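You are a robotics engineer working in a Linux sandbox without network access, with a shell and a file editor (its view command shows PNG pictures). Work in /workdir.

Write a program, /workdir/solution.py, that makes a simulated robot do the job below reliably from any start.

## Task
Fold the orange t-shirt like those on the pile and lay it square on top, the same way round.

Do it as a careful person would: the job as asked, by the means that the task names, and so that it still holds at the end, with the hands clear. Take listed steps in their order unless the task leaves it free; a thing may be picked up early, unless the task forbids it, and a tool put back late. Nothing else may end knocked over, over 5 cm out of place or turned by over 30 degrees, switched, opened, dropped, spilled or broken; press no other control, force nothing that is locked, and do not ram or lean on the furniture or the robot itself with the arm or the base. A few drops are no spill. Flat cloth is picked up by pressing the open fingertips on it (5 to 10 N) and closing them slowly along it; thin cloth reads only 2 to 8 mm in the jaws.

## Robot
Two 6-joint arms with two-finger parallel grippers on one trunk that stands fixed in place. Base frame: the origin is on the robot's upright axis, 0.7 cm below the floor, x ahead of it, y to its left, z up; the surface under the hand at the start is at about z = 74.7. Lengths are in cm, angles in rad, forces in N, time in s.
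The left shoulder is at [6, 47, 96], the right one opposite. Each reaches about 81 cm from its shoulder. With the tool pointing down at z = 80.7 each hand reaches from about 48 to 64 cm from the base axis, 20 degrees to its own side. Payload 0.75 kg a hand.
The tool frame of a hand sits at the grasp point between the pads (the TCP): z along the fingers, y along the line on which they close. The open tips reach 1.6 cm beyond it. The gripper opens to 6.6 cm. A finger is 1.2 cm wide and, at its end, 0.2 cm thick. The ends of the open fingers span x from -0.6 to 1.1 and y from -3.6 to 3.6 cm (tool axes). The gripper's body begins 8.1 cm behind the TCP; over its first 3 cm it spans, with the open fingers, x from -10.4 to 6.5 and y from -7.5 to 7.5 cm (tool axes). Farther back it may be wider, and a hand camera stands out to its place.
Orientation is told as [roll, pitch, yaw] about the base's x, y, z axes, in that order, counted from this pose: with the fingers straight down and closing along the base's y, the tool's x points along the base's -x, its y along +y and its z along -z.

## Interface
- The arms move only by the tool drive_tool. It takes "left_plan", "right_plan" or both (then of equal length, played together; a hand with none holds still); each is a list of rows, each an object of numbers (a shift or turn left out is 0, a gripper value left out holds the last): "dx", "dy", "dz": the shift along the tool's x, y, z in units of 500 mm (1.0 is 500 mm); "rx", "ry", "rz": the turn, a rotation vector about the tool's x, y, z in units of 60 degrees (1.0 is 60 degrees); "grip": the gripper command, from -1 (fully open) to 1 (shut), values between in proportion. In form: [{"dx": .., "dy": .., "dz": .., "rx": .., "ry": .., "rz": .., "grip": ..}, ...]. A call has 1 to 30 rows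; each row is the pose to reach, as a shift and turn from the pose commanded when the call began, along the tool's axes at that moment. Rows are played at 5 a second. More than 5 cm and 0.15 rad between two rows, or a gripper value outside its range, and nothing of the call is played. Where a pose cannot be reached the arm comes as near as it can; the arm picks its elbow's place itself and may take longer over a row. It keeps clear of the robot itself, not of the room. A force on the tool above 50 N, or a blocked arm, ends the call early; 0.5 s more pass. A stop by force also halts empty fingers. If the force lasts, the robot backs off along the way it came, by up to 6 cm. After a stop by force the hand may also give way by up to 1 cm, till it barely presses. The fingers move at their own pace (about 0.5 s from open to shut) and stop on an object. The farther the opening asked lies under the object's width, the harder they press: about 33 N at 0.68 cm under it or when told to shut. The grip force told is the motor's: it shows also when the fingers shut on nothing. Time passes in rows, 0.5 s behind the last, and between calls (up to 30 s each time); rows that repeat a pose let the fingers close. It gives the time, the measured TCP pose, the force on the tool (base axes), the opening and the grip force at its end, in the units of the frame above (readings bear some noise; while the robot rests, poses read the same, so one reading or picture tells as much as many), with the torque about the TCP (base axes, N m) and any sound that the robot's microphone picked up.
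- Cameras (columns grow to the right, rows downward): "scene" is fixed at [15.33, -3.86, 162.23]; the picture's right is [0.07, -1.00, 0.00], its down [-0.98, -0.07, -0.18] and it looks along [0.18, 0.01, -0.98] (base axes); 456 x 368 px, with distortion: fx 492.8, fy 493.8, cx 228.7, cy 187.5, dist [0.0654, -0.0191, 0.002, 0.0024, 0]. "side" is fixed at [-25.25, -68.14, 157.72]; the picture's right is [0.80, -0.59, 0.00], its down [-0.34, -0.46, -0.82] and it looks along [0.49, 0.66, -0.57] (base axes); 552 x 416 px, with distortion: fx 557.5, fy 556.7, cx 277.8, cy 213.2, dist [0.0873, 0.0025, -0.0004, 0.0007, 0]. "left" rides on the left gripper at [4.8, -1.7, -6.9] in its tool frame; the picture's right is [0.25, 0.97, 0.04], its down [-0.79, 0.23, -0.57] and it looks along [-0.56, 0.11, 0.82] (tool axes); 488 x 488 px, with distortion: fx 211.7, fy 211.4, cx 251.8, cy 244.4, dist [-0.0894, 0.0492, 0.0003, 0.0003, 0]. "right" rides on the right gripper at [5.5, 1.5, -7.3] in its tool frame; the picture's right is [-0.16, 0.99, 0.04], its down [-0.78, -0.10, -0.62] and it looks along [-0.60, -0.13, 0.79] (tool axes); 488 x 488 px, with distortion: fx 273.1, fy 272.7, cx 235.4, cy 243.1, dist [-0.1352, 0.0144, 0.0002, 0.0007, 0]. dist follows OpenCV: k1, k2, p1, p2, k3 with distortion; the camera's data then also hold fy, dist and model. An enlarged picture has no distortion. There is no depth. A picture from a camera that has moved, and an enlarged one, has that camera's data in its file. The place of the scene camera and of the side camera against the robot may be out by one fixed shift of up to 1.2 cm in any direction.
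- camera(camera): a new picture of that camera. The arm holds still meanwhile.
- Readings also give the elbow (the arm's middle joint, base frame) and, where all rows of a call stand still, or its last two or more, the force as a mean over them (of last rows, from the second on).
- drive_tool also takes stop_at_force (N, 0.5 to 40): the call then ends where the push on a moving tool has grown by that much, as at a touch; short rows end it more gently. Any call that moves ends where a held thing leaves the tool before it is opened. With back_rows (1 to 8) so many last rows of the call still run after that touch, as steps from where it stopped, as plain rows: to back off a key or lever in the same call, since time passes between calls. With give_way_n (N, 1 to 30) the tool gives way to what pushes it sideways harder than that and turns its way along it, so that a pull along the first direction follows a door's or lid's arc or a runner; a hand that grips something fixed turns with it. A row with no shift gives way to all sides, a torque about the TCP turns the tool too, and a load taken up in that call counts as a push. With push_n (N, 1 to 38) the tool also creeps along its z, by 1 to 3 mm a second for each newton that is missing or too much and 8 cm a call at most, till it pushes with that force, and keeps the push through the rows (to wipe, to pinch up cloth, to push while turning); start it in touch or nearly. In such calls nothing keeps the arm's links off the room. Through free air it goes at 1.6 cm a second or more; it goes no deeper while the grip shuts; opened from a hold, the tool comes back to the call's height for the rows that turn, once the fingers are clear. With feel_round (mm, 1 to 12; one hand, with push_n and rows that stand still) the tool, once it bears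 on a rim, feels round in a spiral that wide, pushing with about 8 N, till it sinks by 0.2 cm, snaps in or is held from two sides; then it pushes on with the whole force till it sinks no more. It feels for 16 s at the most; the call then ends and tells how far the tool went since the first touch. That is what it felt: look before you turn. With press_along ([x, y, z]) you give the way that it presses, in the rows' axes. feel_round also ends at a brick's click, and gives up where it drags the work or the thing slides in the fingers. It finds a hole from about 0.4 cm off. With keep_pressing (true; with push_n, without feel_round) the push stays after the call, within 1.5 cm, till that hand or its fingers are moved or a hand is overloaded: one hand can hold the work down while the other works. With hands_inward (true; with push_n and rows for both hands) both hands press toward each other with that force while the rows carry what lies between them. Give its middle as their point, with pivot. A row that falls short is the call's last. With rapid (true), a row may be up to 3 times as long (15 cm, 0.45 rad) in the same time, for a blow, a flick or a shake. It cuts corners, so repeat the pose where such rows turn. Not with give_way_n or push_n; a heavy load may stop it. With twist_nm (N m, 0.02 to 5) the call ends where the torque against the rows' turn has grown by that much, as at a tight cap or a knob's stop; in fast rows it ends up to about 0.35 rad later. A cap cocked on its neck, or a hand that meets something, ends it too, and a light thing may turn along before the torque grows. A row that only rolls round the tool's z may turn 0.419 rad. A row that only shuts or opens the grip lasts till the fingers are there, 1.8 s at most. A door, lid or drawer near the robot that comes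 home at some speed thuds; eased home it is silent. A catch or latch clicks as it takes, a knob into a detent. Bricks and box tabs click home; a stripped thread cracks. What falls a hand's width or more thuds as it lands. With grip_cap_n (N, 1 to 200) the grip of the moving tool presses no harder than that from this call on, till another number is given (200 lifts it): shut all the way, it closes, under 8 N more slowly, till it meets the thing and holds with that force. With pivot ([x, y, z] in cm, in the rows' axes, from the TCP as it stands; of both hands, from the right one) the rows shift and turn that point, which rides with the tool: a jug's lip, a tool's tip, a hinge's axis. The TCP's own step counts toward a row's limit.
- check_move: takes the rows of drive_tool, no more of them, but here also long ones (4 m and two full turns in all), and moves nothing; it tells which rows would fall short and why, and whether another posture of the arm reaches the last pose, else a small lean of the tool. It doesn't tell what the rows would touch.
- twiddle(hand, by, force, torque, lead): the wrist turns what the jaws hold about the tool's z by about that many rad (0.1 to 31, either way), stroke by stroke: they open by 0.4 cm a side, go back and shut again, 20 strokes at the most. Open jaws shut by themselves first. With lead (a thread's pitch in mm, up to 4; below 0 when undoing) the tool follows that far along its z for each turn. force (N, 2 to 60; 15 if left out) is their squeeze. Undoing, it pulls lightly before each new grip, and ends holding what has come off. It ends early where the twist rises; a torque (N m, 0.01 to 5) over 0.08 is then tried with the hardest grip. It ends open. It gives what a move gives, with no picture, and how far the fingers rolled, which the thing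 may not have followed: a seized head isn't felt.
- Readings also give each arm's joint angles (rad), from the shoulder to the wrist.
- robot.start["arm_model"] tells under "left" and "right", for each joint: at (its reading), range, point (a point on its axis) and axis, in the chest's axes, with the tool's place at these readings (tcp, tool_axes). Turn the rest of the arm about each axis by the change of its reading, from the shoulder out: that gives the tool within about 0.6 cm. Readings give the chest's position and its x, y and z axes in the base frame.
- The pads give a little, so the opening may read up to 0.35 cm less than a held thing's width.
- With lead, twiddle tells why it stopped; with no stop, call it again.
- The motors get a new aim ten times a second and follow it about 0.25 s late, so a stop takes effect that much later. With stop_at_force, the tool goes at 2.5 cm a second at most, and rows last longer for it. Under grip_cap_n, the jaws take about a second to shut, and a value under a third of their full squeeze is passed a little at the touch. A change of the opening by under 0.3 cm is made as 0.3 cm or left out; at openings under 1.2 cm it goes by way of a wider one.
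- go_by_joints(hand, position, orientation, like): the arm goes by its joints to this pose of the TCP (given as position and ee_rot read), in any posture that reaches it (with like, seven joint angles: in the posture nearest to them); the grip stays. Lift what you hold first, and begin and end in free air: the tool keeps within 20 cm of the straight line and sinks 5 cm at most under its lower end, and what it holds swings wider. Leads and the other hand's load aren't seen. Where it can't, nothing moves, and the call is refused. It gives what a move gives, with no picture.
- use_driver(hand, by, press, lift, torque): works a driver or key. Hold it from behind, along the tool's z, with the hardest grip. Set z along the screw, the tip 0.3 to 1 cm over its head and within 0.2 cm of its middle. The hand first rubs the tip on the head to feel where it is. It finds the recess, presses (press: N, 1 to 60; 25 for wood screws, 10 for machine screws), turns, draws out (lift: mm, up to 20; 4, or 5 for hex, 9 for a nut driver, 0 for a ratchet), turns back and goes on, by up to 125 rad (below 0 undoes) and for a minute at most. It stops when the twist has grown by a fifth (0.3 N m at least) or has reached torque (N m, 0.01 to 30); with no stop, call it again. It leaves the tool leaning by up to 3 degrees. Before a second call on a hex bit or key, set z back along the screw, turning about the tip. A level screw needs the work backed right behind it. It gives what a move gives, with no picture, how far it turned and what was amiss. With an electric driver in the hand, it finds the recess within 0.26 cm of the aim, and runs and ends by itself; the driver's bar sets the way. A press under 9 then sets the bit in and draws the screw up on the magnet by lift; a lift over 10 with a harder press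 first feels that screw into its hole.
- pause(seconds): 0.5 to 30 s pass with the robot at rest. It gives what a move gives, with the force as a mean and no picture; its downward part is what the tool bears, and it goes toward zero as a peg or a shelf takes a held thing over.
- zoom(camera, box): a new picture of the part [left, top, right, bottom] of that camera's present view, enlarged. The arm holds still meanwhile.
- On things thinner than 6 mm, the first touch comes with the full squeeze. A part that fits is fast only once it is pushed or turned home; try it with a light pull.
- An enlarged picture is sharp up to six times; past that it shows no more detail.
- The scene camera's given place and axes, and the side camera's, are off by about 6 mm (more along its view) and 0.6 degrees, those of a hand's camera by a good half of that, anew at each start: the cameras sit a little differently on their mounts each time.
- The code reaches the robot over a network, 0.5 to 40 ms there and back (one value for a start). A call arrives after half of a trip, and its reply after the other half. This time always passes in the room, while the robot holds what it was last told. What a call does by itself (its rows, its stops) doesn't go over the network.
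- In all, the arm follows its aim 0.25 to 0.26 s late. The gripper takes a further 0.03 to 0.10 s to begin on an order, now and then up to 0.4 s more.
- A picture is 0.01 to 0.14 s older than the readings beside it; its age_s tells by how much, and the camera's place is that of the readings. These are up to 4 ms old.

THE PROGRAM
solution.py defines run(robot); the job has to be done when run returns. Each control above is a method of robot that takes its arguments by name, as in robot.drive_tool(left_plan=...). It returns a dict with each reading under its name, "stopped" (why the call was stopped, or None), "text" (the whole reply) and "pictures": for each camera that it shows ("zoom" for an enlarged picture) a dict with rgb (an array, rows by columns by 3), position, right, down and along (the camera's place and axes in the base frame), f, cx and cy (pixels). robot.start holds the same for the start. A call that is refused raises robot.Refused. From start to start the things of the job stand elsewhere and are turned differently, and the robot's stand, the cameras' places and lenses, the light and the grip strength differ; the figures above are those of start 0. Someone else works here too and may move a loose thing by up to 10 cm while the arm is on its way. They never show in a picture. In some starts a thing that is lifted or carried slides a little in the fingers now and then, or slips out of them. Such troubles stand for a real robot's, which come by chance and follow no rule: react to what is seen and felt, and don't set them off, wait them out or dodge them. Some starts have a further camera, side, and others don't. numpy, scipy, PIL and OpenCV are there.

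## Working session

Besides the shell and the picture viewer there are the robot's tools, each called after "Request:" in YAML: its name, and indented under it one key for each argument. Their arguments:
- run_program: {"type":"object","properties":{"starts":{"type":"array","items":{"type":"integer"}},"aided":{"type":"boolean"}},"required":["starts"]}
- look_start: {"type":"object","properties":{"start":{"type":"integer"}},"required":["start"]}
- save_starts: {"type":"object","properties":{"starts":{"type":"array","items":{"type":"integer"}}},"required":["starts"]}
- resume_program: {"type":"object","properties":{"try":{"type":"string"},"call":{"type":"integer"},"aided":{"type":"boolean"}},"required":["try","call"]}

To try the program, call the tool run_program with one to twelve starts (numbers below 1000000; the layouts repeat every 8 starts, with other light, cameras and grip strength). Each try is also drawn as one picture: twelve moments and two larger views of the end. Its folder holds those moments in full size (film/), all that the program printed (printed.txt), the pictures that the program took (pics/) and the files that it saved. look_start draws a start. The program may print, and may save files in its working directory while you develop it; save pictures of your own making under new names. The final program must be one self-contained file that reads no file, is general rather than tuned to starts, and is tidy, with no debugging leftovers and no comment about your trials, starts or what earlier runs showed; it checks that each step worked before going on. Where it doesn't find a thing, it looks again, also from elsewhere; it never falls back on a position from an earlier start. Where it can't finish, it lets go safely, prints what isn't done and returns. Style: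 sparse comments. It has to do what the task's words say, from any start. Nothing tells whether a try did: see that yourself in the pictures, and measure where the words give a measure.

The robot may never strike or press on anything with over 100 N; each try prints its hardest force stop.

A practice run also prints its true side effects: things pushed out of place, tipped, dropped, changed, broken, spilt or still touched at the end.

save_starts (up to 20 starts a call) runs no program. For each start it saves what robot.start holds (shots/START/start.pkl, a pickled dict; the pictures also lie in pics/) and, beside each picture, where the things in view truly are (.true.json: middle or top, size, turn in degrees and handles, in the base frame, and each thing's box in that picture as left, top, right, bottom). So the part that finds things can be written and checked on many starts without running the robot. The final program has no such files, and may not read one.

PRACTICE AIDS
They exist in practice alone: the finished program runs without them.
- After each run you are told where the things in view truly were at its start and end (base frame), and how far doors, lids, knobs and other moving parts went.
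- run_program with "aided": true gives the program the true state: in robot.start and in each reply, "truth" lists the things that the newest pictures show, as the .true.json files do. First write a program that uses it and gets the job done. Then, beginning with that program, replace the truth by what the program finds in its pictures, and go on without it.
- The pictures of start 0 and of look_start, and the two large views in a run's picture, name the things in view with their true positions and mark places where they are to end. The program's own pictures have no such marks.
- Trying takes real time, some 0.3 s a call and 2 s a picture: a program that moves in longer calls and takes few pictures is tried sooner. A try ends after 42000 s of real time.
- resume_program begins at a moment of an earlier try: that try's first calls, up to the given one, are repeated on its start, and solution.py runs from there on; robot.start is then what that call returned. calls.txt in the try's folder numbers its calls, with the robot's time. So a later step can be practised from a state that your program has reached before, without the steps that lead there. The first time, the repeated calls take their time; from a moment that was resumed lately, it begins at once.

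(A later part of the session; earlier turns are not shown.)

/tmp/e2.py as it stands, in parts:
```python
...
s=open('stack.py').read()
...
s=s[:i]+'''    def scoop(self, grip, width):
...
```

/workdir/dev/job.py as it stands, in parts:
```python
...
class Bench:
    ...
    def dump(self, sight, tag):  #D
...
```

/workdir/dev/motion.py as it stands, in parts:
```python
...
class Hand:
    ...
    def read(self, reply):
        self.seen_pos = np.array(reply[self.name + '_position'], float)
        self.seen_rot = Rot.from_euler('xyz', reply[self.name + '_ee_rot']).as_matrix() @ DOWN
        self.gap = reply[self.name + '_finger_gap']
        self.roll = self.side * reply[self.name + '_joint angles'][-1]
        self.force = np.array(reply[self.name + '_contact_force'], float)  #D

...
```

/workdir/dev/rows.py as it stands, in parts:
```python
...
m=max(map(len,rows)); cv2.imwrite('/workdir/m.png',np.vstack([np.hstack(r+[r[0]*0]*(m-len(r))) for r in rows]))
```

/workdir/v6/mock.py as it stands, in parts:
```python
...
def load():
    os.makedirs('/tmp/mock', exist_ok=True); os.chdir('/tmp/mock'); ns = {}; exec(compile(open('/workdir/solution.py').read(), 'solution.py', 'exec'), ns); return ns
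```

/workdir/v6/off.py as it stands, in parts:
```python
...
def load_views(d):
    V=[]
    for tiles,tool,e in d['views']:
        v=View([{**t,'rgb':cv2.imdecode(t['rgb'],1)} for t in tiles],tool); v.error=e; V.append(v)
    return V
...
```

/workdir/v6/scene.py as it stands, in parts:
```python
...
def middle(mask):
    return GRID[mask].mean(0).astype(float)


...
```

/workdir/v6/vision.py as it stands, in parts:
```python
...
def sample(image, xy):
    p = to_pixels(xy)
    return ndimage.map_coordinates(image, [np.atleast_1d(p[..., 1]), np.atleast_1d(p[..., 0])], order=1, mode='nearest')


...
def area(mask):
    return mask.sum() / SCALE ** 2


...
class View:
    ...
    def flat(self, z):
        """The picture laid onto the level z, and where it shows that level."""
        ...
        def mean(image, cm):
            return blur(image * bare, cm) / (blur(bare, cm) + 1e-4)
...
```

```bash
cd /workdir/dev; cat three.sh lg.sh summ.sh snaps.py rows.py off.py ed.py; for s in 109 111 112; do echo == $s; sed -n '/^held/,/CHECK/p' ../runs/049_start$s/log.txt | cut -c1-170 | sed -n '/^span/,$p' | head -40; done
```

```text
#!/bin/bash
for i in 0 1 2; do python3 rows.py $1 "$2" $3 3 $i ${@:4}; cp ../m.png /tmp/r$i.png; done
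python3 -c "
import cv2,numpy as np
cv2.imwrite('/workdir/m.png',np.vstack([cv2.imread('/tmp/r%d.png'%i) for i in range(3)]))"
#!/bin/bash
grep -v " 1[12][0-9]\.\] err\|^ snap\|^start keys\|^VAR" /workdir/runs/$1*/log.txt | cut -c1-${2:-200}
#!/bin/bash
for k in $(ls -d /workdir/runs/$1*); do echo $(basename $k | sed 's/.*start//'): $(awk '/^LOOK/{if ($3=="open"||$3=="survey") printf "%s ", $5; else if ($3!="trail" && $3!="face" && $3!="drawn") printf "%s ", $3} /^DO /{printf "%s ", ($2=="loosen")?"L":($2=="lay_taut")?"C":($2=="open_out")?"H":$2} /^SETBACK|^MISSED|^FAILED|^DONE|Error/{printf "[%s] ", $0} /^real/{printf "%.0fmin", $2/60}' $k/log.txt); done
import sys,glob,cv2,numpy as np,re
fs=[f for d in sys.argv[1].split(',') for f in sorted(glob.glob(f'/workdir/runs/{d}*/snap*.jpg')) if re.search(sys.argv[2],f.split('/')[-1])]; n=int(sys.argv[3]); cols=int(sys.argv[4])
ims=[]
for f in fs:
    im=cv2.resize(cv2.imread(f),(n,n),interpolation=cv2.INTER_AREA); cv2.putText(im,f.split('/')[-2].split('start')[-1]+' '+f.split('snap')[-1][:-4],(2,12),0,.45,(255,255,255),1); ims.append(im)
ims+=[ims[0]*0]*(-len(ims)%cols); cv2.imwrite('/workdir/m.png',np.vstack([np.hstack(ims[i:i+cols]) for i in range(0,len(ims),cols)]))
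import sys,glob,cv2,numpy as np,re
# rows.py RUN regex px every offset [starts]: a row of snaps per start
n=int(sys.argv[3]); rows=[]
for D in sorted(sum((glob.glob(f'/workdir/runs/{r}_*') for r in sys.argv[1].split(',')),[])):
    k=D.split('start')[-1]
    if sys.argv[6:] and k not in sys.argv[6:]: continue
    fs=[f for f in sorted(glob.glob(D+'/snap*.jpg'),key=lambda f:int(f.split('snap')[1].split('_')[0])) if re.search(sys.argv[2],f.split('/')[-1])][int(sys.argv[5])::int(sys.argv[4])]; ims=[]
    for f in fs:
        im=cv2.resize(cv2.imread(f),(n,n),interpolation=cv2.INTER_AREA); cv2.putText(im,k+' '+f.split('snap')[-1][:-4],(2,12),0,.45,(255,255,255),1); ims.append(im)
    if ims: rows.append(ims)
m=max(map(len,rows)); cv2.imwrite('/workdir/m.png',np.vstack([np.hstack(r+[r[0]*0]*(m-len(r))) for r in rows]))
import os,sys,glob; os.makedirs('/tmp/mock',exist_ok=True); os.chdir('/tmp/mock')
for _f in ('motion','vision','scene','shirt','job'): exec(compile(open(f'/workdir/dev/{_f}.py').read(),_f+'.py','exec'))
def load_views(d):
    V=[]
    for tiles,tool,e in d['views']:
        v=View([{**t,'rgb':cv2.imdecode(t['rgb'],1)} for t in tiles],tool); v.error=e; V.append(v)
    return V
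def load_look(f,full=False):
    d=pickle.load(open(f,'rb')); p=d['pile']; d['pile']=Block(p['centre'],p['angle'],p['length'],p['width'],p['height'])
    if full:
        V=load_views(d); top=polygon(d['table'])
        for v in V: v.classify(d['z'],top)
        s=Sight(V,d['z'],top,d['pile'])
    else:
        s=Sight.__new__(Sight); s.mask=np.unpackbits(d['mask']).reshape(GRID.shape[:2])>0; s.area=area(s.mask)
        s.depth=blur(ndimage.distance_transform_edt(s.mask)-ndimage.distance_transform_edt(~s.mask),.3)/SCALE
    d['im']=cv2.imread(f[:-3]+'jpg'); d['tee']=next((t for t in d['truth'] if 'own_corners' in t),None)
    if not full:
        c=chroma(d['im'][...,::-1]); s.green=morph((c[...,0]<-.02)&(c[...,1]>.2),cv2.MORPH_CLOSE,.6)&s.mask
    return s,d
def line(im,pts,col,closed=True): cv2.polylines(im,[np.round(to_pixels(pts)*16).astype('i4')],closed,col,1,cv2.LINE_AA,4)
def dot(im,p,col,r=2): cv2.circle(im,tuple(np.round(to_pixels(p[:2])).astype(int).tolist()),r,col,-1)
def sheet(ims,cols,sc=1,box=(52,-26)):
    ims=[cv2.resize(i[30:360,(64-box[0])*5:(64-box[1])*5],None,fx=sc,fy=sc,interpolation=cv2.INTER_AREA if sc<1 else cv2.INTER_CUBIC) for i in ims]; ims+=[ims[0]*0]*(-len(ims)%cols)
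    cv2.imwrite('/workdir/m.png',np.vstack([np.hstack(ims[i:i+cols]) for i in range(0,len(ims),cols)]))
def text(im,s,row=0): cv2.putText(im,s,(66,48+18*row),0,.55,(255,255,255),3); cv2.putText(im,s,(66,48+18*row),0,.55,(0,0,0),1)
def sub(f,a,b):
    f='/workdir/dev/'+f; s=open(f).read(); assert s.count(a)==1,(f,a,s.count(a)); open(f,'w').write(s.replace(a,b))
== 109
span 13.733333333333334 12.109353267252871
  l t634.4 (107s) cmd [ 27.7  -7.8 102.9] err [-0.7 -0.  -0.7] F [-2.7  0.2 -0.1] gap 0.72 
  r t634.4 (107s) cmd [ 27.1 -24.2 102.9] err [-0.6  0.9 -0.5] F [ 3.9 10.2 -1.8] gap 0.83 
  l t636.1 (49s) cmd [28.5 -7.8 94.6] err [-1.2 -0.6  0.1] F [ 0.9 -9.9  3.2] gap 0.72 
  r t636.1 (49s) cmd [ 27.7 -25.1  94.4] err [-0.9  0.8  0. ] F [-0.9  9.8  2.2] gap 0.83 
  l t637.0 (38s) cmd [28.9 -7.2 93.8] err [-1.3 -0.8  0.2] F [  0.8 -12.4   2.1] gap 0.72 
  r t637.0 (38s) cmd [ 28.  -25.   93.9] err [-1.   0.7 -0.1] F [-0.7 10.1  1.2] gap 0.83 
  l t638.8 (70s) cmd [36.6 -7.4 93.8] err [-1.8 -0.6 -0.6] F [-4.6 -2.   0.9] gap 0.76 
  r t638.8 (70s) cmd [ 35.6 -25.2  94.1] err [-1.6  1.3 -0.5] F [-7.4  8.4 -1.5] gap 0.79 
  l t640.5 (77s) cmd [43.1 -7.8 89.7] err [-1.8 -1.1 -0.8] F [-6.7  0.9  2.1] gap 0.76 
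  r t640.5 (77s) cmd [ 42.4 -25.9  89.6] err [-1.7  1.5 -0.5] F [-7.4  7.4  0.6] gap 0.79 
  l t642.4 (96s) cmd [46.3 -7.5 82.8] err [-2.2 -1.3 -0.7] F [-6.9 -0.8  2.9] gap 0.76 
  r t642.4 (96s) cmd [ 45.5 -26.3  82.5] err [-1.9  2.  -0.6] F [-7.9  7.6  3.1] gap 0.79 
  l t643.1 (37s) cmd [46.7 -7.3 82.6] err [-2.5 -1.6 -0.5] F [-6.5 -2.   2.5] gap 0.76 
  r t643.1 (37s) cmd [ 45.7 -26.8  82.5] err [-2.1  2.3 -0.6] F [-8.3  9.5  2. ] gap 0.79 
 snap lain [[49.1, -15.1, 81.1], [50.3, -20.8, 81.9], [36.3, -14.9, 79.9], [38.3, -7.1, 80.3]] [48.1, -19.0, 84.9] [0.76, 0.79]
 snap lain [[49.1, -15.1, 81.1], [50.3, -20.8, 81.9], [36.3, -14.9, 79.9], [38.3, -7.1, 80.3]] [48.1, -19.0, 84.9] [0.76, 0.79]
 snap lain [[49.1, -15.1, 81.1], [50.3, -20.9, 81.9], [36.3, -14.9, 79.9], [38.3, -7.1, 80.3]] [48.1, -19.0, 84.9] [0.76, 0.79]
LOOK 33 lain area 0 [[49.1, -15.1, 81.1], [50.3, -20.9, 81.9], [36.3, -15.0, 79.9], [38.4, -7.1, 80.4]] [48.1, -19.0, 84.9] 0.22 real 6924
 slabs [[40.2, -17.1], [40.6, -17.3], [41.4, -16.4]]
 true [[-10.3, 10.2], [-8.8, -9.5], [9.0, -8.1], [8.5, 9.6]] pile [[-9.4, 8.8], [-8.5, -9.9], [9.3, -9.3], [11.1, 9.3]] neck [ 7.97 -1.57] thick 6.4
overhang [[0.7, 1.2, 1.0, -2.1], [1.6, 1.5, 0.7, -1.3], [0.7, -0.4, -0.6, -0.2], [0.6, 1.3, 1.3, 0.9]] lime [[-3.0, -2.1]]
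  l t646.8 (111s) cmd [ 34.3  -8.1 101.9] err [-0.4 -0.6 -2. ] F [  6.2 -12.1  -1.5] gap 0.72 
  r t646.8 (111s) cmd [ 33.6 -24.5 101.9] err [-0.1  0.4 -0.7] F [ 5.7  5.9 -1.4] gap 0.76 
  l t648.3 (33s) cmd [ 28.7  -6.2 101.9] err [-0.4 -0.2 -1.6] F [  4.8 -11.9   0.7] gap 0.72 
  r t648.3 (33s) cmd [ 26.7 -22.4 101.9] err [-0.1  0.3 -0.4] F [ 6.4  6.4 -1.5] gap 0.76 
  l t650.0 (46s) cmd [29.1 -5.9 94.6] err [-0.8 -0.4 -0.3] F [ 0.6 -6.6  3. ] gap 0.72 
  r t650.0 (46s) cmd [ 26.7 -22.7  93.3] err [-0.5  0.5  0. ] F [0.2 5.6 2.4] gap 0.76 
  l t651.0 (34s) cmd [29.5 -5.7 93.3] err [-1.  -0.6 -0.2] F [ 0.3 -5.9  2.5] gap 0.72 
  r t651.0 (34s) cmd [ 26.9 -22.9  92.9] err [-0.5  0.4 -0.1] F [-0.5  7.8  2.2] gap 0.76 
  l t652.5 (56s) cmd [36.3 -6.5 93.2] err [-1.6 -0.6 -0.8] F [-6.2 -0.6  0.7] gap 0.72 
  r t652.5 (56s) cmd [ 33.5 -23.7  93.1] err [-1.4  0.8 -0.6] F [-6.3  5.7 -1. ] gap 0.76 
  l t654.2 (55s) cmd [42.8 -7.4 88.9] err [-1.9 -1.  -0.9] F [-7.4  1.7  2.3] gap 0.72 
  r t654.2 (55s) cmd [ 40.4 -24.8  88.7] err [-1.6  0.9 -0.5] F [-7.   4.7  0.2] gap 0.76 
  l t655.9 (62s) cmd [46.2 -7.4 82.8] err [-2.2 -1.2 -0.9] F [-8.8  1.8  3.4] gap 0.72 
  r t655.9 (62s) cmd [ 43.6 -25.4  82.5] err [-1.7  1.5 -0.5] F [-6.5  5.6  2.3] gap 0.76 
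  l t656.8 (35s) cmd [46.4 -7.2 82.8] err [-2.3 -1.4 -0.8] F [-9.5  0.5  3. ] gap 0.72 
  r t656.8 (35s) cmd [ 43.7 -25.9  82.4] err [-1.7  1.8 -0.5] F [-4.8  7.5  1.9] gap 0.76 
 snap lain [[48.3, -15.2, 81.2], [49.2, -21.1, 81.8], [35.2, -12.0, 79.9], [38.1, -6.1, 80.2]] [46.8, -19.0, 85.0] [0.72, 0.76]
 snap lain [[48.3, -15.2, 81.2], [49.2, -21.1, 81.8], [35.2, -12.0, 79.9], [38.1, -6.1, 80.2]] [46.8, -19.0, 85.0] [0.72, 0.76]
== 111
span 13.166666666666664 12.173907755831669
  l t507.8 (92s) cmd [ 25.6  -8.3 103.9] err [-0.4  0.1 -0.9] F [-2.5  1.2 -0.1] gap 0.66 
  r t507.8 (92s) cmd [ 26.2 -24.1 103.9] err [-0.5  0.5 -0.5] F [ 3.3  8.3 -1.1] gap 0.63 
  l t509.6 (42s) cmd [26.  -8.4 95.8] err [-0.6 -0.4 -0.1] F [ 0.6 -6.2  3.5] gap 0.66 
  r t509.6 (42s) cmd [ 26.2 -24.7  95.4] err [-0.8  0.5 -0.2] F [-1.   6.9  1.4] gap 0.63 
  l t510.5 (35s) cmd [26.2 -7.9 95. ] err [-0.7 -0.5  0.1] F [ 0.9 -9.9  4.4] gap 0.66 
  r t510.5 (35s) cmd [ 26.2 -24.6  95.1] err [-0.8  0.5 -0.2] F [-0.5  6.4  1.3] gap 0.63 
  l t512.2 (75s) cmd [35.1 -8.2 94.9] err [-1.1 -0.4 -0.7] F [-4.8  0.   1.3] gap 0.66 
  r t512.2 (75s) cmd [ 34.4 -24.9  95.1] err [-1.4  0.8 -0.7] F [-6.1  6.5 -1. ] gap 0.63 
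  l t513.9 (71s) cmd [41.5 -8.7 90.7] err [-1.2 -0.4 -0.8] F [-6.2  2.5  1.7] gap 0.66 
  r t513.9 (71s) cmd [ 41.2 -25.5  90.8] err [-1.6  1.2 -0.7] F [-7.2  5.4  0.1] gap 0.63 
  l t516.0 (95s) cmd [44.7 -8.8 82.5] err [-1.4 -0.7 -0.6] F [-6.1  2.3  4.7] gap 0.67 
  r t516.0 (95s) cmd [ 44.3 -26.   82.3] err [-1.7  1.5 -0.6] F [-7.4  5.7  1.9] gap 0.63 
 snap lain [[45.4, -13.6, 83.8], [46.9, -21.4, 82.6], [34.9, -19.6, 80.8], [38.5, -15.2, 80.6]] [45.7, -15.1, 83.9] [0.67, 0.63]
 snap lain [[45.4, -13.6, 83.8], [46.9, -21.4, 82.6], [34.9, -19.6, 80.8], [38.5, -15.2, 80.6]] [45.7, -15.1, 83.9] [0.67, 0.63]
 snap lain [[45.4, -13.6, 83.8], [46.9, -21.4, 82.6], [34.9, -19.6, 80.8], [38.5, -15.2, 80.6]] [45.7, -15.1, 83.9] [0.67, 0.63]
LOOK 30 lain area 22 [[45.4, -13.6, 83.8], [46.9, -21.4, 82.6], [34.9, -19.6, 80.8], [38.5, -15.2, 80.6]] [45.7, -15.1, 83.9] 0.23 real 5839
 slabs [[38.9, -16.4], [38.5, -17.7], [39.0, -17.4]]
 true [[-13.0, 4.0], [-8.3, -14.8], [8.3, -11.5], [6.8, 6.5]] pile [[-9.6, 9.5], [-9.2, -9.2], [9.2, -9.8], [11.9, 8.1]] neck [6.74 1.6 ] thick 6.6
overhang [[-0.0, 0.1, -1.7, -10.0], [3.7, 3.8, -2.4, -10.0], [-9.3, -7.3, -5.3, -3.4], [-1.6, -0.0, 1.6, -1.0]] lime [[-4.0, -2.5]]
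  l t519.7 (126s) cmd [ 33.3  -8.6 102.9] err [ 0.  -0.3 -1.9] F [  6.4 -11.3  -0.3] gap 0.65 
  r t519.7 (126s) cmd [ 32.6 -24.5 102.9] err [ 0.   0.2 -0.8] F [6.6 4.2 0.1] gap 0.63 
  l t521.2 (38s) cmd [ 27.9  -4.2 103.9] err [-0.2 -0.4 -1.7] F [ 5.6 -9.4  0.4] gap 0.64 
  r t521.2 (38s) cmd [ 27.4 -19.6 103.9] err [-0.3  0.  -0.8] F [ 2.1  3.2 -1.7] gap 0.63 
  l t523.0 (59s) cmd [28.1 -3.8 96.6] err [-0.5 -0.4 -0.3] F [ 1.3 -5.3  3.1] gap 0.65 
  r t523.0 (59s) cmd [ 27.4 -19.6  95.7] err [-0.5  0.2 -0.1] F [0.5 3.7 2.7] gap 0.63 
  l t524.1 (48s) cmd [28.4 -3.8 95.2] err [-0.6 -0.4 -0.2] F [ 1.1 -4.3  3.5] gap 0.65 
  r t524.1 (48s) cmd [ 27.4 -19.8  95. ] err [-0.6  0.4 -0.1] F [-0.7  5.4  2.4] gap 0.63 
  l t525.9 (69s) cmd [36.9 -6.1 95.1] err [-1.3 -0.5 -1. ] F [-7.6  3.1  0.9] gap 0.64 
  r t525.9 (69s) cmd [ 32.9 -22.2  95. ] err [-1.1  0.4 -0.7] F [-5.6  2.8 -1.2] gap 0.63 
  l t527.6 (77s) cmd [43.5 -7.6 91.1] err [-1.5 -0.6 -1.1] F [-10.9   5.4   1.2] gap 0.64 
  r t527.6 (77s) cmd [ 39.3 -23.7  90.7] err [-1.2  0.7 -0.6] F [-5.4  3.5  0.5] gap 0.63 
  l t529.8 (92s) cmd [46.7 -8.3 82.7] err [-1.8 -0.8 -1. ] F [-10.8   6.    3.9] gap 0.65 
  r t529.8 (92s) cmd [ 42.3 -24.7  82.2] err [-1.2  1.  -0.5] F [-4.4  3.7  2.6] gap 0.63 
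 snap lain [[46.4, -14.5, 83.6], [46.1, -21.8, 82.4], [34.9, -17.2, 80.7], [37.9, -13.3, 80.2]] [46.4, -15.4, 83.7] [0.65, 0.63]
 snap lain [[46.4, -14.5, 83.6], [46.1, -21.8, 82.5], [34.9, -17.2, 80.7], [37.9, -13.3, 80.2]] [46.4, -15.4, 83.7] [0.65, 0.63]
 snap lain [[46.4, -14.5, 83.6], [46.1, -21.8, 82.5], [35.0, -17.2, 80.7], [37.9, -13.3, 80.2]] [46.4, -15.4, 83.7] [0.65, 0.63]
LOOK 34 lain area 0 [[46.4, -14.5, 83.6], [46.1, -21.8, 82.5], [35.0, -17.2, 80.7], [37.9, -13.3, 80.2]] [46.4, -15.4, 83.7] 0.24 real 6367
 slabs [[38.9, -16.4], [38.5, -17.7], [39.0, -17.4]]
 true [[-12.0, 7.5], [-11.0, -12.7], [6.4, -11.3], [8.2, 6.3]] pile [[-9.5, 9.5], [-9.3, -8.9], [9.2, -9.8], [11.9, 8.1]] neck [7.45 1.33] thick 6.5
== 112
span 13.266666666666666 11.423457788761189
  l t482.2 (119s) cmd [ 26.5  -8.9 104.4] err [-0.7 -0.3 -0.7] F [-2.6 -2.4  0.5] gap 0.65 
  r t482.2 (119s) cmd [ 26.6 -24.9 104.4] err [-0.7  0.8 -0.5] F [ 3.5 12.5 -0.6] gap 0.70 
  l t484.0 (56s) cmd [27.2 -8.6 96.1] err [-1.3 -0.8  0.2] F [  0.6 -11.7   2.9] gap 0.65 
  r t484.0 (56s) cmd [ 27.4 -25.7  95.9] err [-1.   0.9  0.1] F [-1.4 12.   2.8] gap 0.70 
  l t484.9 (43s) cmd [27.8 -8.1 95.2] err [-1.4 -1.   0.4] F [  1.  -14.2   2.4] gap 0.65 
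  r t484.9 (43s) cmd [ 27.6 -25.7  95.3] err [-1.   1.   0.1] F [-1.  14.3  1.8] gap 0.70 
  l t486.6 (88s) cmd [36.4 -7.9 95.1] err [-2.2 -0.9 -0.5] F [-4.1 -5.1  1.2] gap 0.65 
  r t486.6 (88s) cmd [ 36.1 -25.7  95.3] err [-1.8  1.5 -0.5] F [-6.9 11.3 -1.2] gap 0.70 
  l t488.3 (76s) cmd [43.3 -8.  91. ] err [-2.2 -1.2 -0.8] F [-5.8 -2.   1.2] gap 0.65 
  r t488.3 (76s) cmd [ 42.9 -26.2  91.1] err [-1.7  1.8 -0.6] F [-8.   8.5 -0.7] gap 0.70 
  l t490.2 (87s) cmd [46.3 -7.7 83.4] err [-2.3 -1.6 -0.8] F [-7.9 -1.5  3.2] gap 0.65 
  r t490.2 (87s) cmd [ 46.  -26.4  83.2] err [-1.9  2.1 -0.5] F [-7.2  8.4  2.6] gap 0.70 
 snap lain [[47.6, -12.7, 84.3], [48.5, -19.3, 84.4], [37.6, -20.5, 80.1], [37.6, -17.5, 79.9]] [48.2, -16.7, 85.2] [0.65, 0.7]
 snap lain [[47.6, -12.7, 84.3], [48.5, -19.3, 84.4], [37.6, -20.5, 80.1], [37.6, -17.5, 79.9]] [48.2, -16.7, 85.2] [0.65, 0.7]
 snap lain [[47.6, -12.7, 84.3], [48.5, -19.3, 84.4], [37.6, -20.5, 80.1], [37.6, -17.5, 79.9]] [48.2, -16.7, 85.1] [0.65, 0.7]
LOOK 27 lain area 64 [[47.6, -12.7, 84.3], [48.5, -19.3, 84.4], [37.6, -20.5, 80.1], [37.6, -17.5, 79.9]] [48.2, -16.7, 85.1] 0.23 real 5621
 slabs [[39.7, -16.4], [40.0, -16.9], [40.7, -16.2]]
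 true [[-10.8, 6.9], [-8.9, -12.1], [10.5, -10.2], [7.8, 9.0]] pile [[-9.6, -9.0], [11.1, -7.1], [12.4, 7.9], [-8.9, 9.6]] neck [ 8.5  -0.36] thick 5.8
overhang [[1.2, 1.4, 1.9, -4.6], [3.5, 3.5, 2.2, 2.8], [1.6, -0.3, -0.4, -7.0], [0.7, 1.6, 1.8, 1.3]] lime [[-3.7, -2.7]]
  l t493.6 (128s) cmd [ 34.   -8.9 103.4] err [-0.5 -0.5 -1.7] F [  7.3 -14.5   0.7] gap 0.65 
  r t493.6 (128s) cmd [ 34.1 -24.8 103.4] err [-0.2  0.5 -0.8] F [ 5.7  6.8 -1.2] gap 0.70 
  l t494.9 (32s) cmd [ 28.1  -5.7 104.1] err [-0.  -0.5 -1.7] F [  5.2 -11.4   0.5] gap 0.65 
  r t494.9 (32s) cmd [ 26.9 -21.4 104.1] err [-0.1  0.4 -0.7] F [ 5.3  6.2 -0.1] gap 0.70 
  l t496.6 (48s) cmd [28.2 -5.1 96.8] err [-0.7 -0.5 -0.3] F [ 1.5 -8.9  1.9] gap 0.65 
  r t496.6 (48s) cmd [ 26.9 -21.8  95.8] err [-0.8  0.8  0.1] F [-0.1  9.4  3.7] gap 0.70 
  l t497.6 (26s) cmd [28.8 -5.2 95.4] err [-1.3 -0.6 -0.1] F [ 0.5 -9.7  2.3] gap 0.65 
  r t497.6 (26s) cmd [ 26.9 -22.2  95. ] err [-0.8  0.8  0. ] F [ 0.3 11.1  2.8] gap 0.70 
  l t499.3 (61s) cmd [37.4 -6.5 95.3] err [-2.2 -1.  -0.8] F [-6.6 -1.9  0.6] gap 0.65 
  r t499.3 (61s) cmd [ 34.4 -23.5  95.1] err [-1.5  0.9 -0.4] F [-5.1  6.4 -1.2] gap 0.70 
  l t501.0 (69s) cmd [44.4 -7.1 91.1] err [-2.3 -1.5 -1.1] F [-10.    2.1   0.9] gap 0.65 
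  r t501.0 (69s) cmd [ 41.  -24.5  90.7] err [-1.6  1.1 -0.5] F [-6.2  5.4  0.3] gap 0.70 
  l t502.7 (76s) cmd [47.5 -7.2 83.7] err [-2.6 -1.7 -1. ] F [-11.    2.2   4.2] gap 0.65 
  r t502.7 (76s) cmd [ 44.2 -25.3  83.2] err [-1.5  1.6 -0.3] F [-5.8  6.8  3.7] gap 0.70 
  l t503.4 (28s) cmd [47.8 -7.  83.7] err [-2.8 -1.9 -0.9] F [-10.2   1.3   1.7] gap 0.65 
  r t503.4 (28s) cmd [ 44.1 -25.7  83. ] err [-1.4  1.9 -0.3] F [-3.4  8.7  2.6] gap 0.70 
 snap lain [[48.2, -12.8, 84.3], [48.2, -19.7, 84.3], [36.7, -18.9, 80.4], [36.4, -15.6, 79.8]] [48.1, -16.9, 85.1] [0.65, 0.7]
 snap lain [[48.2, -12.8, 84.3], [48.2, -19.7, 84.3], [36.7, -18.9, 80.4], [36.4, -15.6, 79.8]] [48.1, -16.9, 85.1] [0.65, 0.7]
 snap lain [[48.2, -12.8, 84.3], [48.2, -19.7, 84.3], [36.7, -18.9, 80.4], [36.4, -15.6, 79.8]] [48.1, -16.9, 85.1] [0.65, 0.7]
LOOK 31 lain area 26 [[48.2, -12.8, 84.3], [48.2, -19.7, 84.3], [36.7, -18.9, 80.4], [36.4, -15.6, 79.8]] [48.1, -16.9, 85.1] 0.24 real 6101
```

```bash
cd /workdir/dev; cat t_cov.py; ls ../shots | wc -l; ls ../runs/049_start111 | tr '\n' ' '
```

```text
exec(open('/workdir/dev/off.py').read())
R=[]
for f in sorted(glob.glob('/workdir/runs/0[34]*/look01_survey.pkl')):
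    if re.search('/04[2-7]_',f): continue
    d=pickle.load(open(f,'rb')); d['views']=d['views'][:1]; v=load_views(d)[0]
    seen=v.flat(d['z']+6)[1]*1.; t=d['table']; near=np.interp([-5,-32],t[[0,3],1],t[[0,3],0]).max(); x=max(near+12.5,40)
    R.append([sample(seen,np.array([x+dx,y])+np.array(p)).min()>.5 for p in ([[-8,-13],[-3,-13],[-8,13],[-3,13],[2,0]],[[-13,-13],[13,-13],[-13,13],[13,13]]) for dx,y in ((0,-16),(0,-13),(0,-10),(0,-6),(0,0))])
    if len(R)%8==0: print(t.round().tolist())
print(len(R),np.mean(R,0))
16
calls.txt film film.png log.txt look01_survey.jpg look01_survey.pkl look02_open.jpg look02_open.pkl look03_open.jpg look03_open.pkl look04_trail.jpg look04_trail.pkl look05_open.jpg look05_open.pkl look07_face.jpg look07_face.pkl look08_open.jpg look08_open.pkl look09_across.jpg look09_across.pkl look11_open.jpg look11_open.pkl look13_face.jpg look13_face.pkl look14_open.jpg look14_open.pkl look15_half.jpg look15_half.pkl look16_strip.jpg look16_strip.pkl look17_drawn.jpg look17_drawn.pkl look18_packet.jpg look18_packet.pkl look19_packet.jpg look19_packet.pkl look20_packet.jpg look20_packet.pkl look30_lain.jpg look30_lain.pkl look34_lain.jpg look34_lain.pkl look41_top.jpg look41_top.pkl look42_pushed.jpg look42_pushed.pkl pics printed.txt snap06_hung.jpg snap10_hung.jpg snap12_hung.jpg snap21_slid.jpg snap22_slid.jpg snap23_slid.jpg snap24_shut.jpg snap25_shut.jpg snap26_shut.jpg snap27_lain.jpg snap28_lain.jpg snap29_lain.jpg snap31_lain.jpg snap32_lain.jpg snap33_lain.jpg snap35_left.jpg snap36_left.jpg snap37_left.jpg snap38_left.jpg snap39_left.jpg snap40_left.jpg snap43_end.jpg solution.py track.pkl 
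```

```bash
cd /workdir/dev; ./three.sh 049 "lain" 250 111 112 114 118 >/dev/null; python3 rows.py 049 lain 330 1 0 111 112 114 118; python3 -c "
import cv2; print(cv2.imread('/workdir/m.png').shape)"
```

```text
(1320, 1980, 3)
```

View /workdir/m.png

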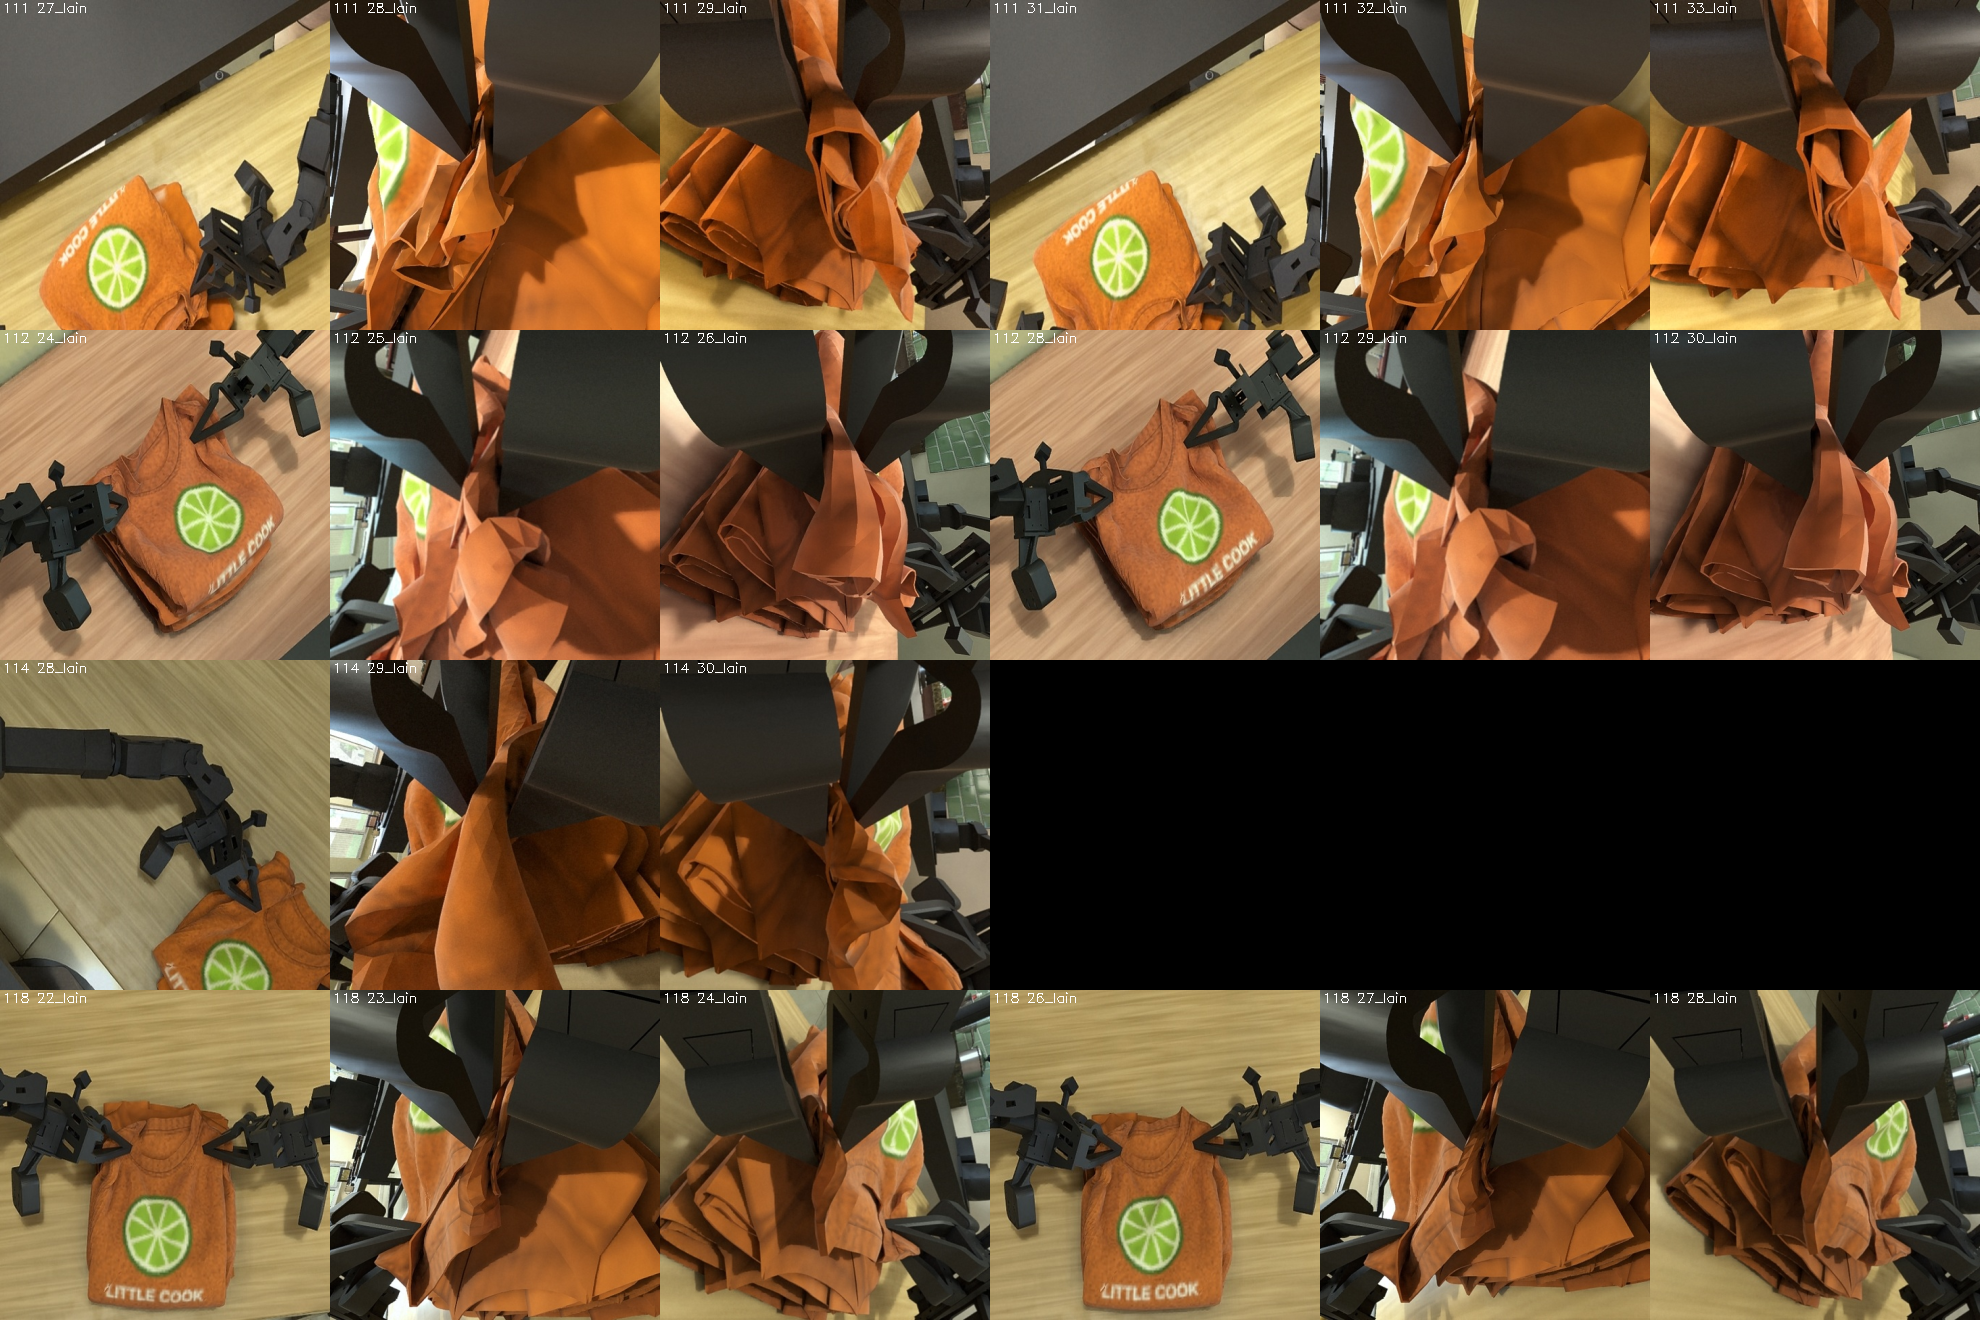

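```bash
cd /workdir/dev; cat > t_cov2.py <<'E'
exec(open('/workdir/dev/off.py').read())
S=[];seenk=set();cams=[]
for f in sorted(glob.glob('/workdir/runs/0[234]*/look01_survey.pkl')):
    k=f.split('start')[1].split('/')[0]
    if re.search('/04[2-7]_',f) or k in seenk: continue
    try:
        d=pickle.load(open(f,'rb')); d['views']=d['views'][:1]; v=load_views(d)[0]
    except Exception as e: continue
    seenk.add(k); S.append(v.flat(d['z']+6)[1]); cams.append((int(k),*v.origin.round(),*middle(S[-1]).round(),area(S[-1])))
    pickle.dump(([{**t,'rgb':t['rgb'].shape} for t in v.tiles],v.error,d['z'],d['table']),open('/tmp/cam%s.pkl'%k,'wb'))
S=np.array(S); np.save('/tmp/seen.npy',np.packbits(S)); M=S.mean(0); print(len(S))
ys=range(40,-41,-5); print('   ',*['%4d'%y for y in ys])
for x in range(70,19,-5): print('%3d'%x,*['%4d'%round(100*sample(M,[x,y])[0]) for y in ys])
print(np.array(cams)[-24:].astype(int))
E
time python3 t_cov2.py
```

```text
73
      40   35   30   25   20   15   10    5    0   -5  -10  -15  -20  -25  -30  -35  -40
 70   27   42   45   55   66   71   75   77   75   77   70   62   59   48   41   27   18
 65   30   45   58   66   74   84   84   84   85   84   82   73   68   58   55   42   29
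 60   38   52   59   70   82   86   88   88   86   86   85   81   75   67   58   47   33
 55   38   53   64   81   92   93   93   92   89   89   88   88   81   71   60   49   38
 50   37   56   73   89   96   96   96   97   99   99   95   93   86   78   67   49   34
 45   38   58   81   95   99  100  100  100  100  100  100   97   93   85   73   55   37
 40   40   58   86   99  100  100  100  100  100  100  100  100   96   86   73   60   38
 35   41   59   88   99   99  100  100  100  100  100  100   97   95   88   71   56   40
 30   42   53   85   96   99   99  100  100  100  100   97   95   93   86   64   56   40
 25   40   55   77   90   97   97   99  100  100   96   95   95   90   81   62   48   34
 20   30   47   67   74   81   92   95   95   96   95   95   92   81   70   56   42   26
[[ 100   17  -12  156   51    4 4904]
 [ 101   32   13  159   41    4 3305]
 [ 102    8    4  154   52  -12 5308]
 [ 103   10   12  154   48  -10 4924]
 [ 104   18   12  158   40  -10 3842]
 [ 105   48    2  158   32    6 2899]
 [ 106   60   12  155   35   -3 3514]
 [ 107    6  -14  155   49   10 5509]
 [  96    8   -2  160   43   -3 4492]
 [  97   36   -6  159   40    8 3417]
 [  98   18    5  155   49   21 4553]
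 [  99   12    5  158   46  -11 4833]
 [ 108   17  -19  157   52   -2 5241]
 [ 109   18    6  158   46    4 4749]
 [ 110   53    2  156   33    3 3019]
 [ 111   48   -7  155   31   10 3059]
 [ 112    9   15  156   46  -11 4873]
 [ 113   17   18  158   46   -6 4741]
 [ 114   23   -1  156   47   22 4338]
 [ 115   25    0  161   37   -4 3598]
 [ 116   19    1  157   47  -14 4308]
 [ 117   12   -6  154   49   20 4823]
 [ 118   18   -8  157   46   -7 4757]
 [ 119   11    1  156   44   -9 4548]]
real	0m9.739s
user	0m13.530s
sys	0m0.717s
```

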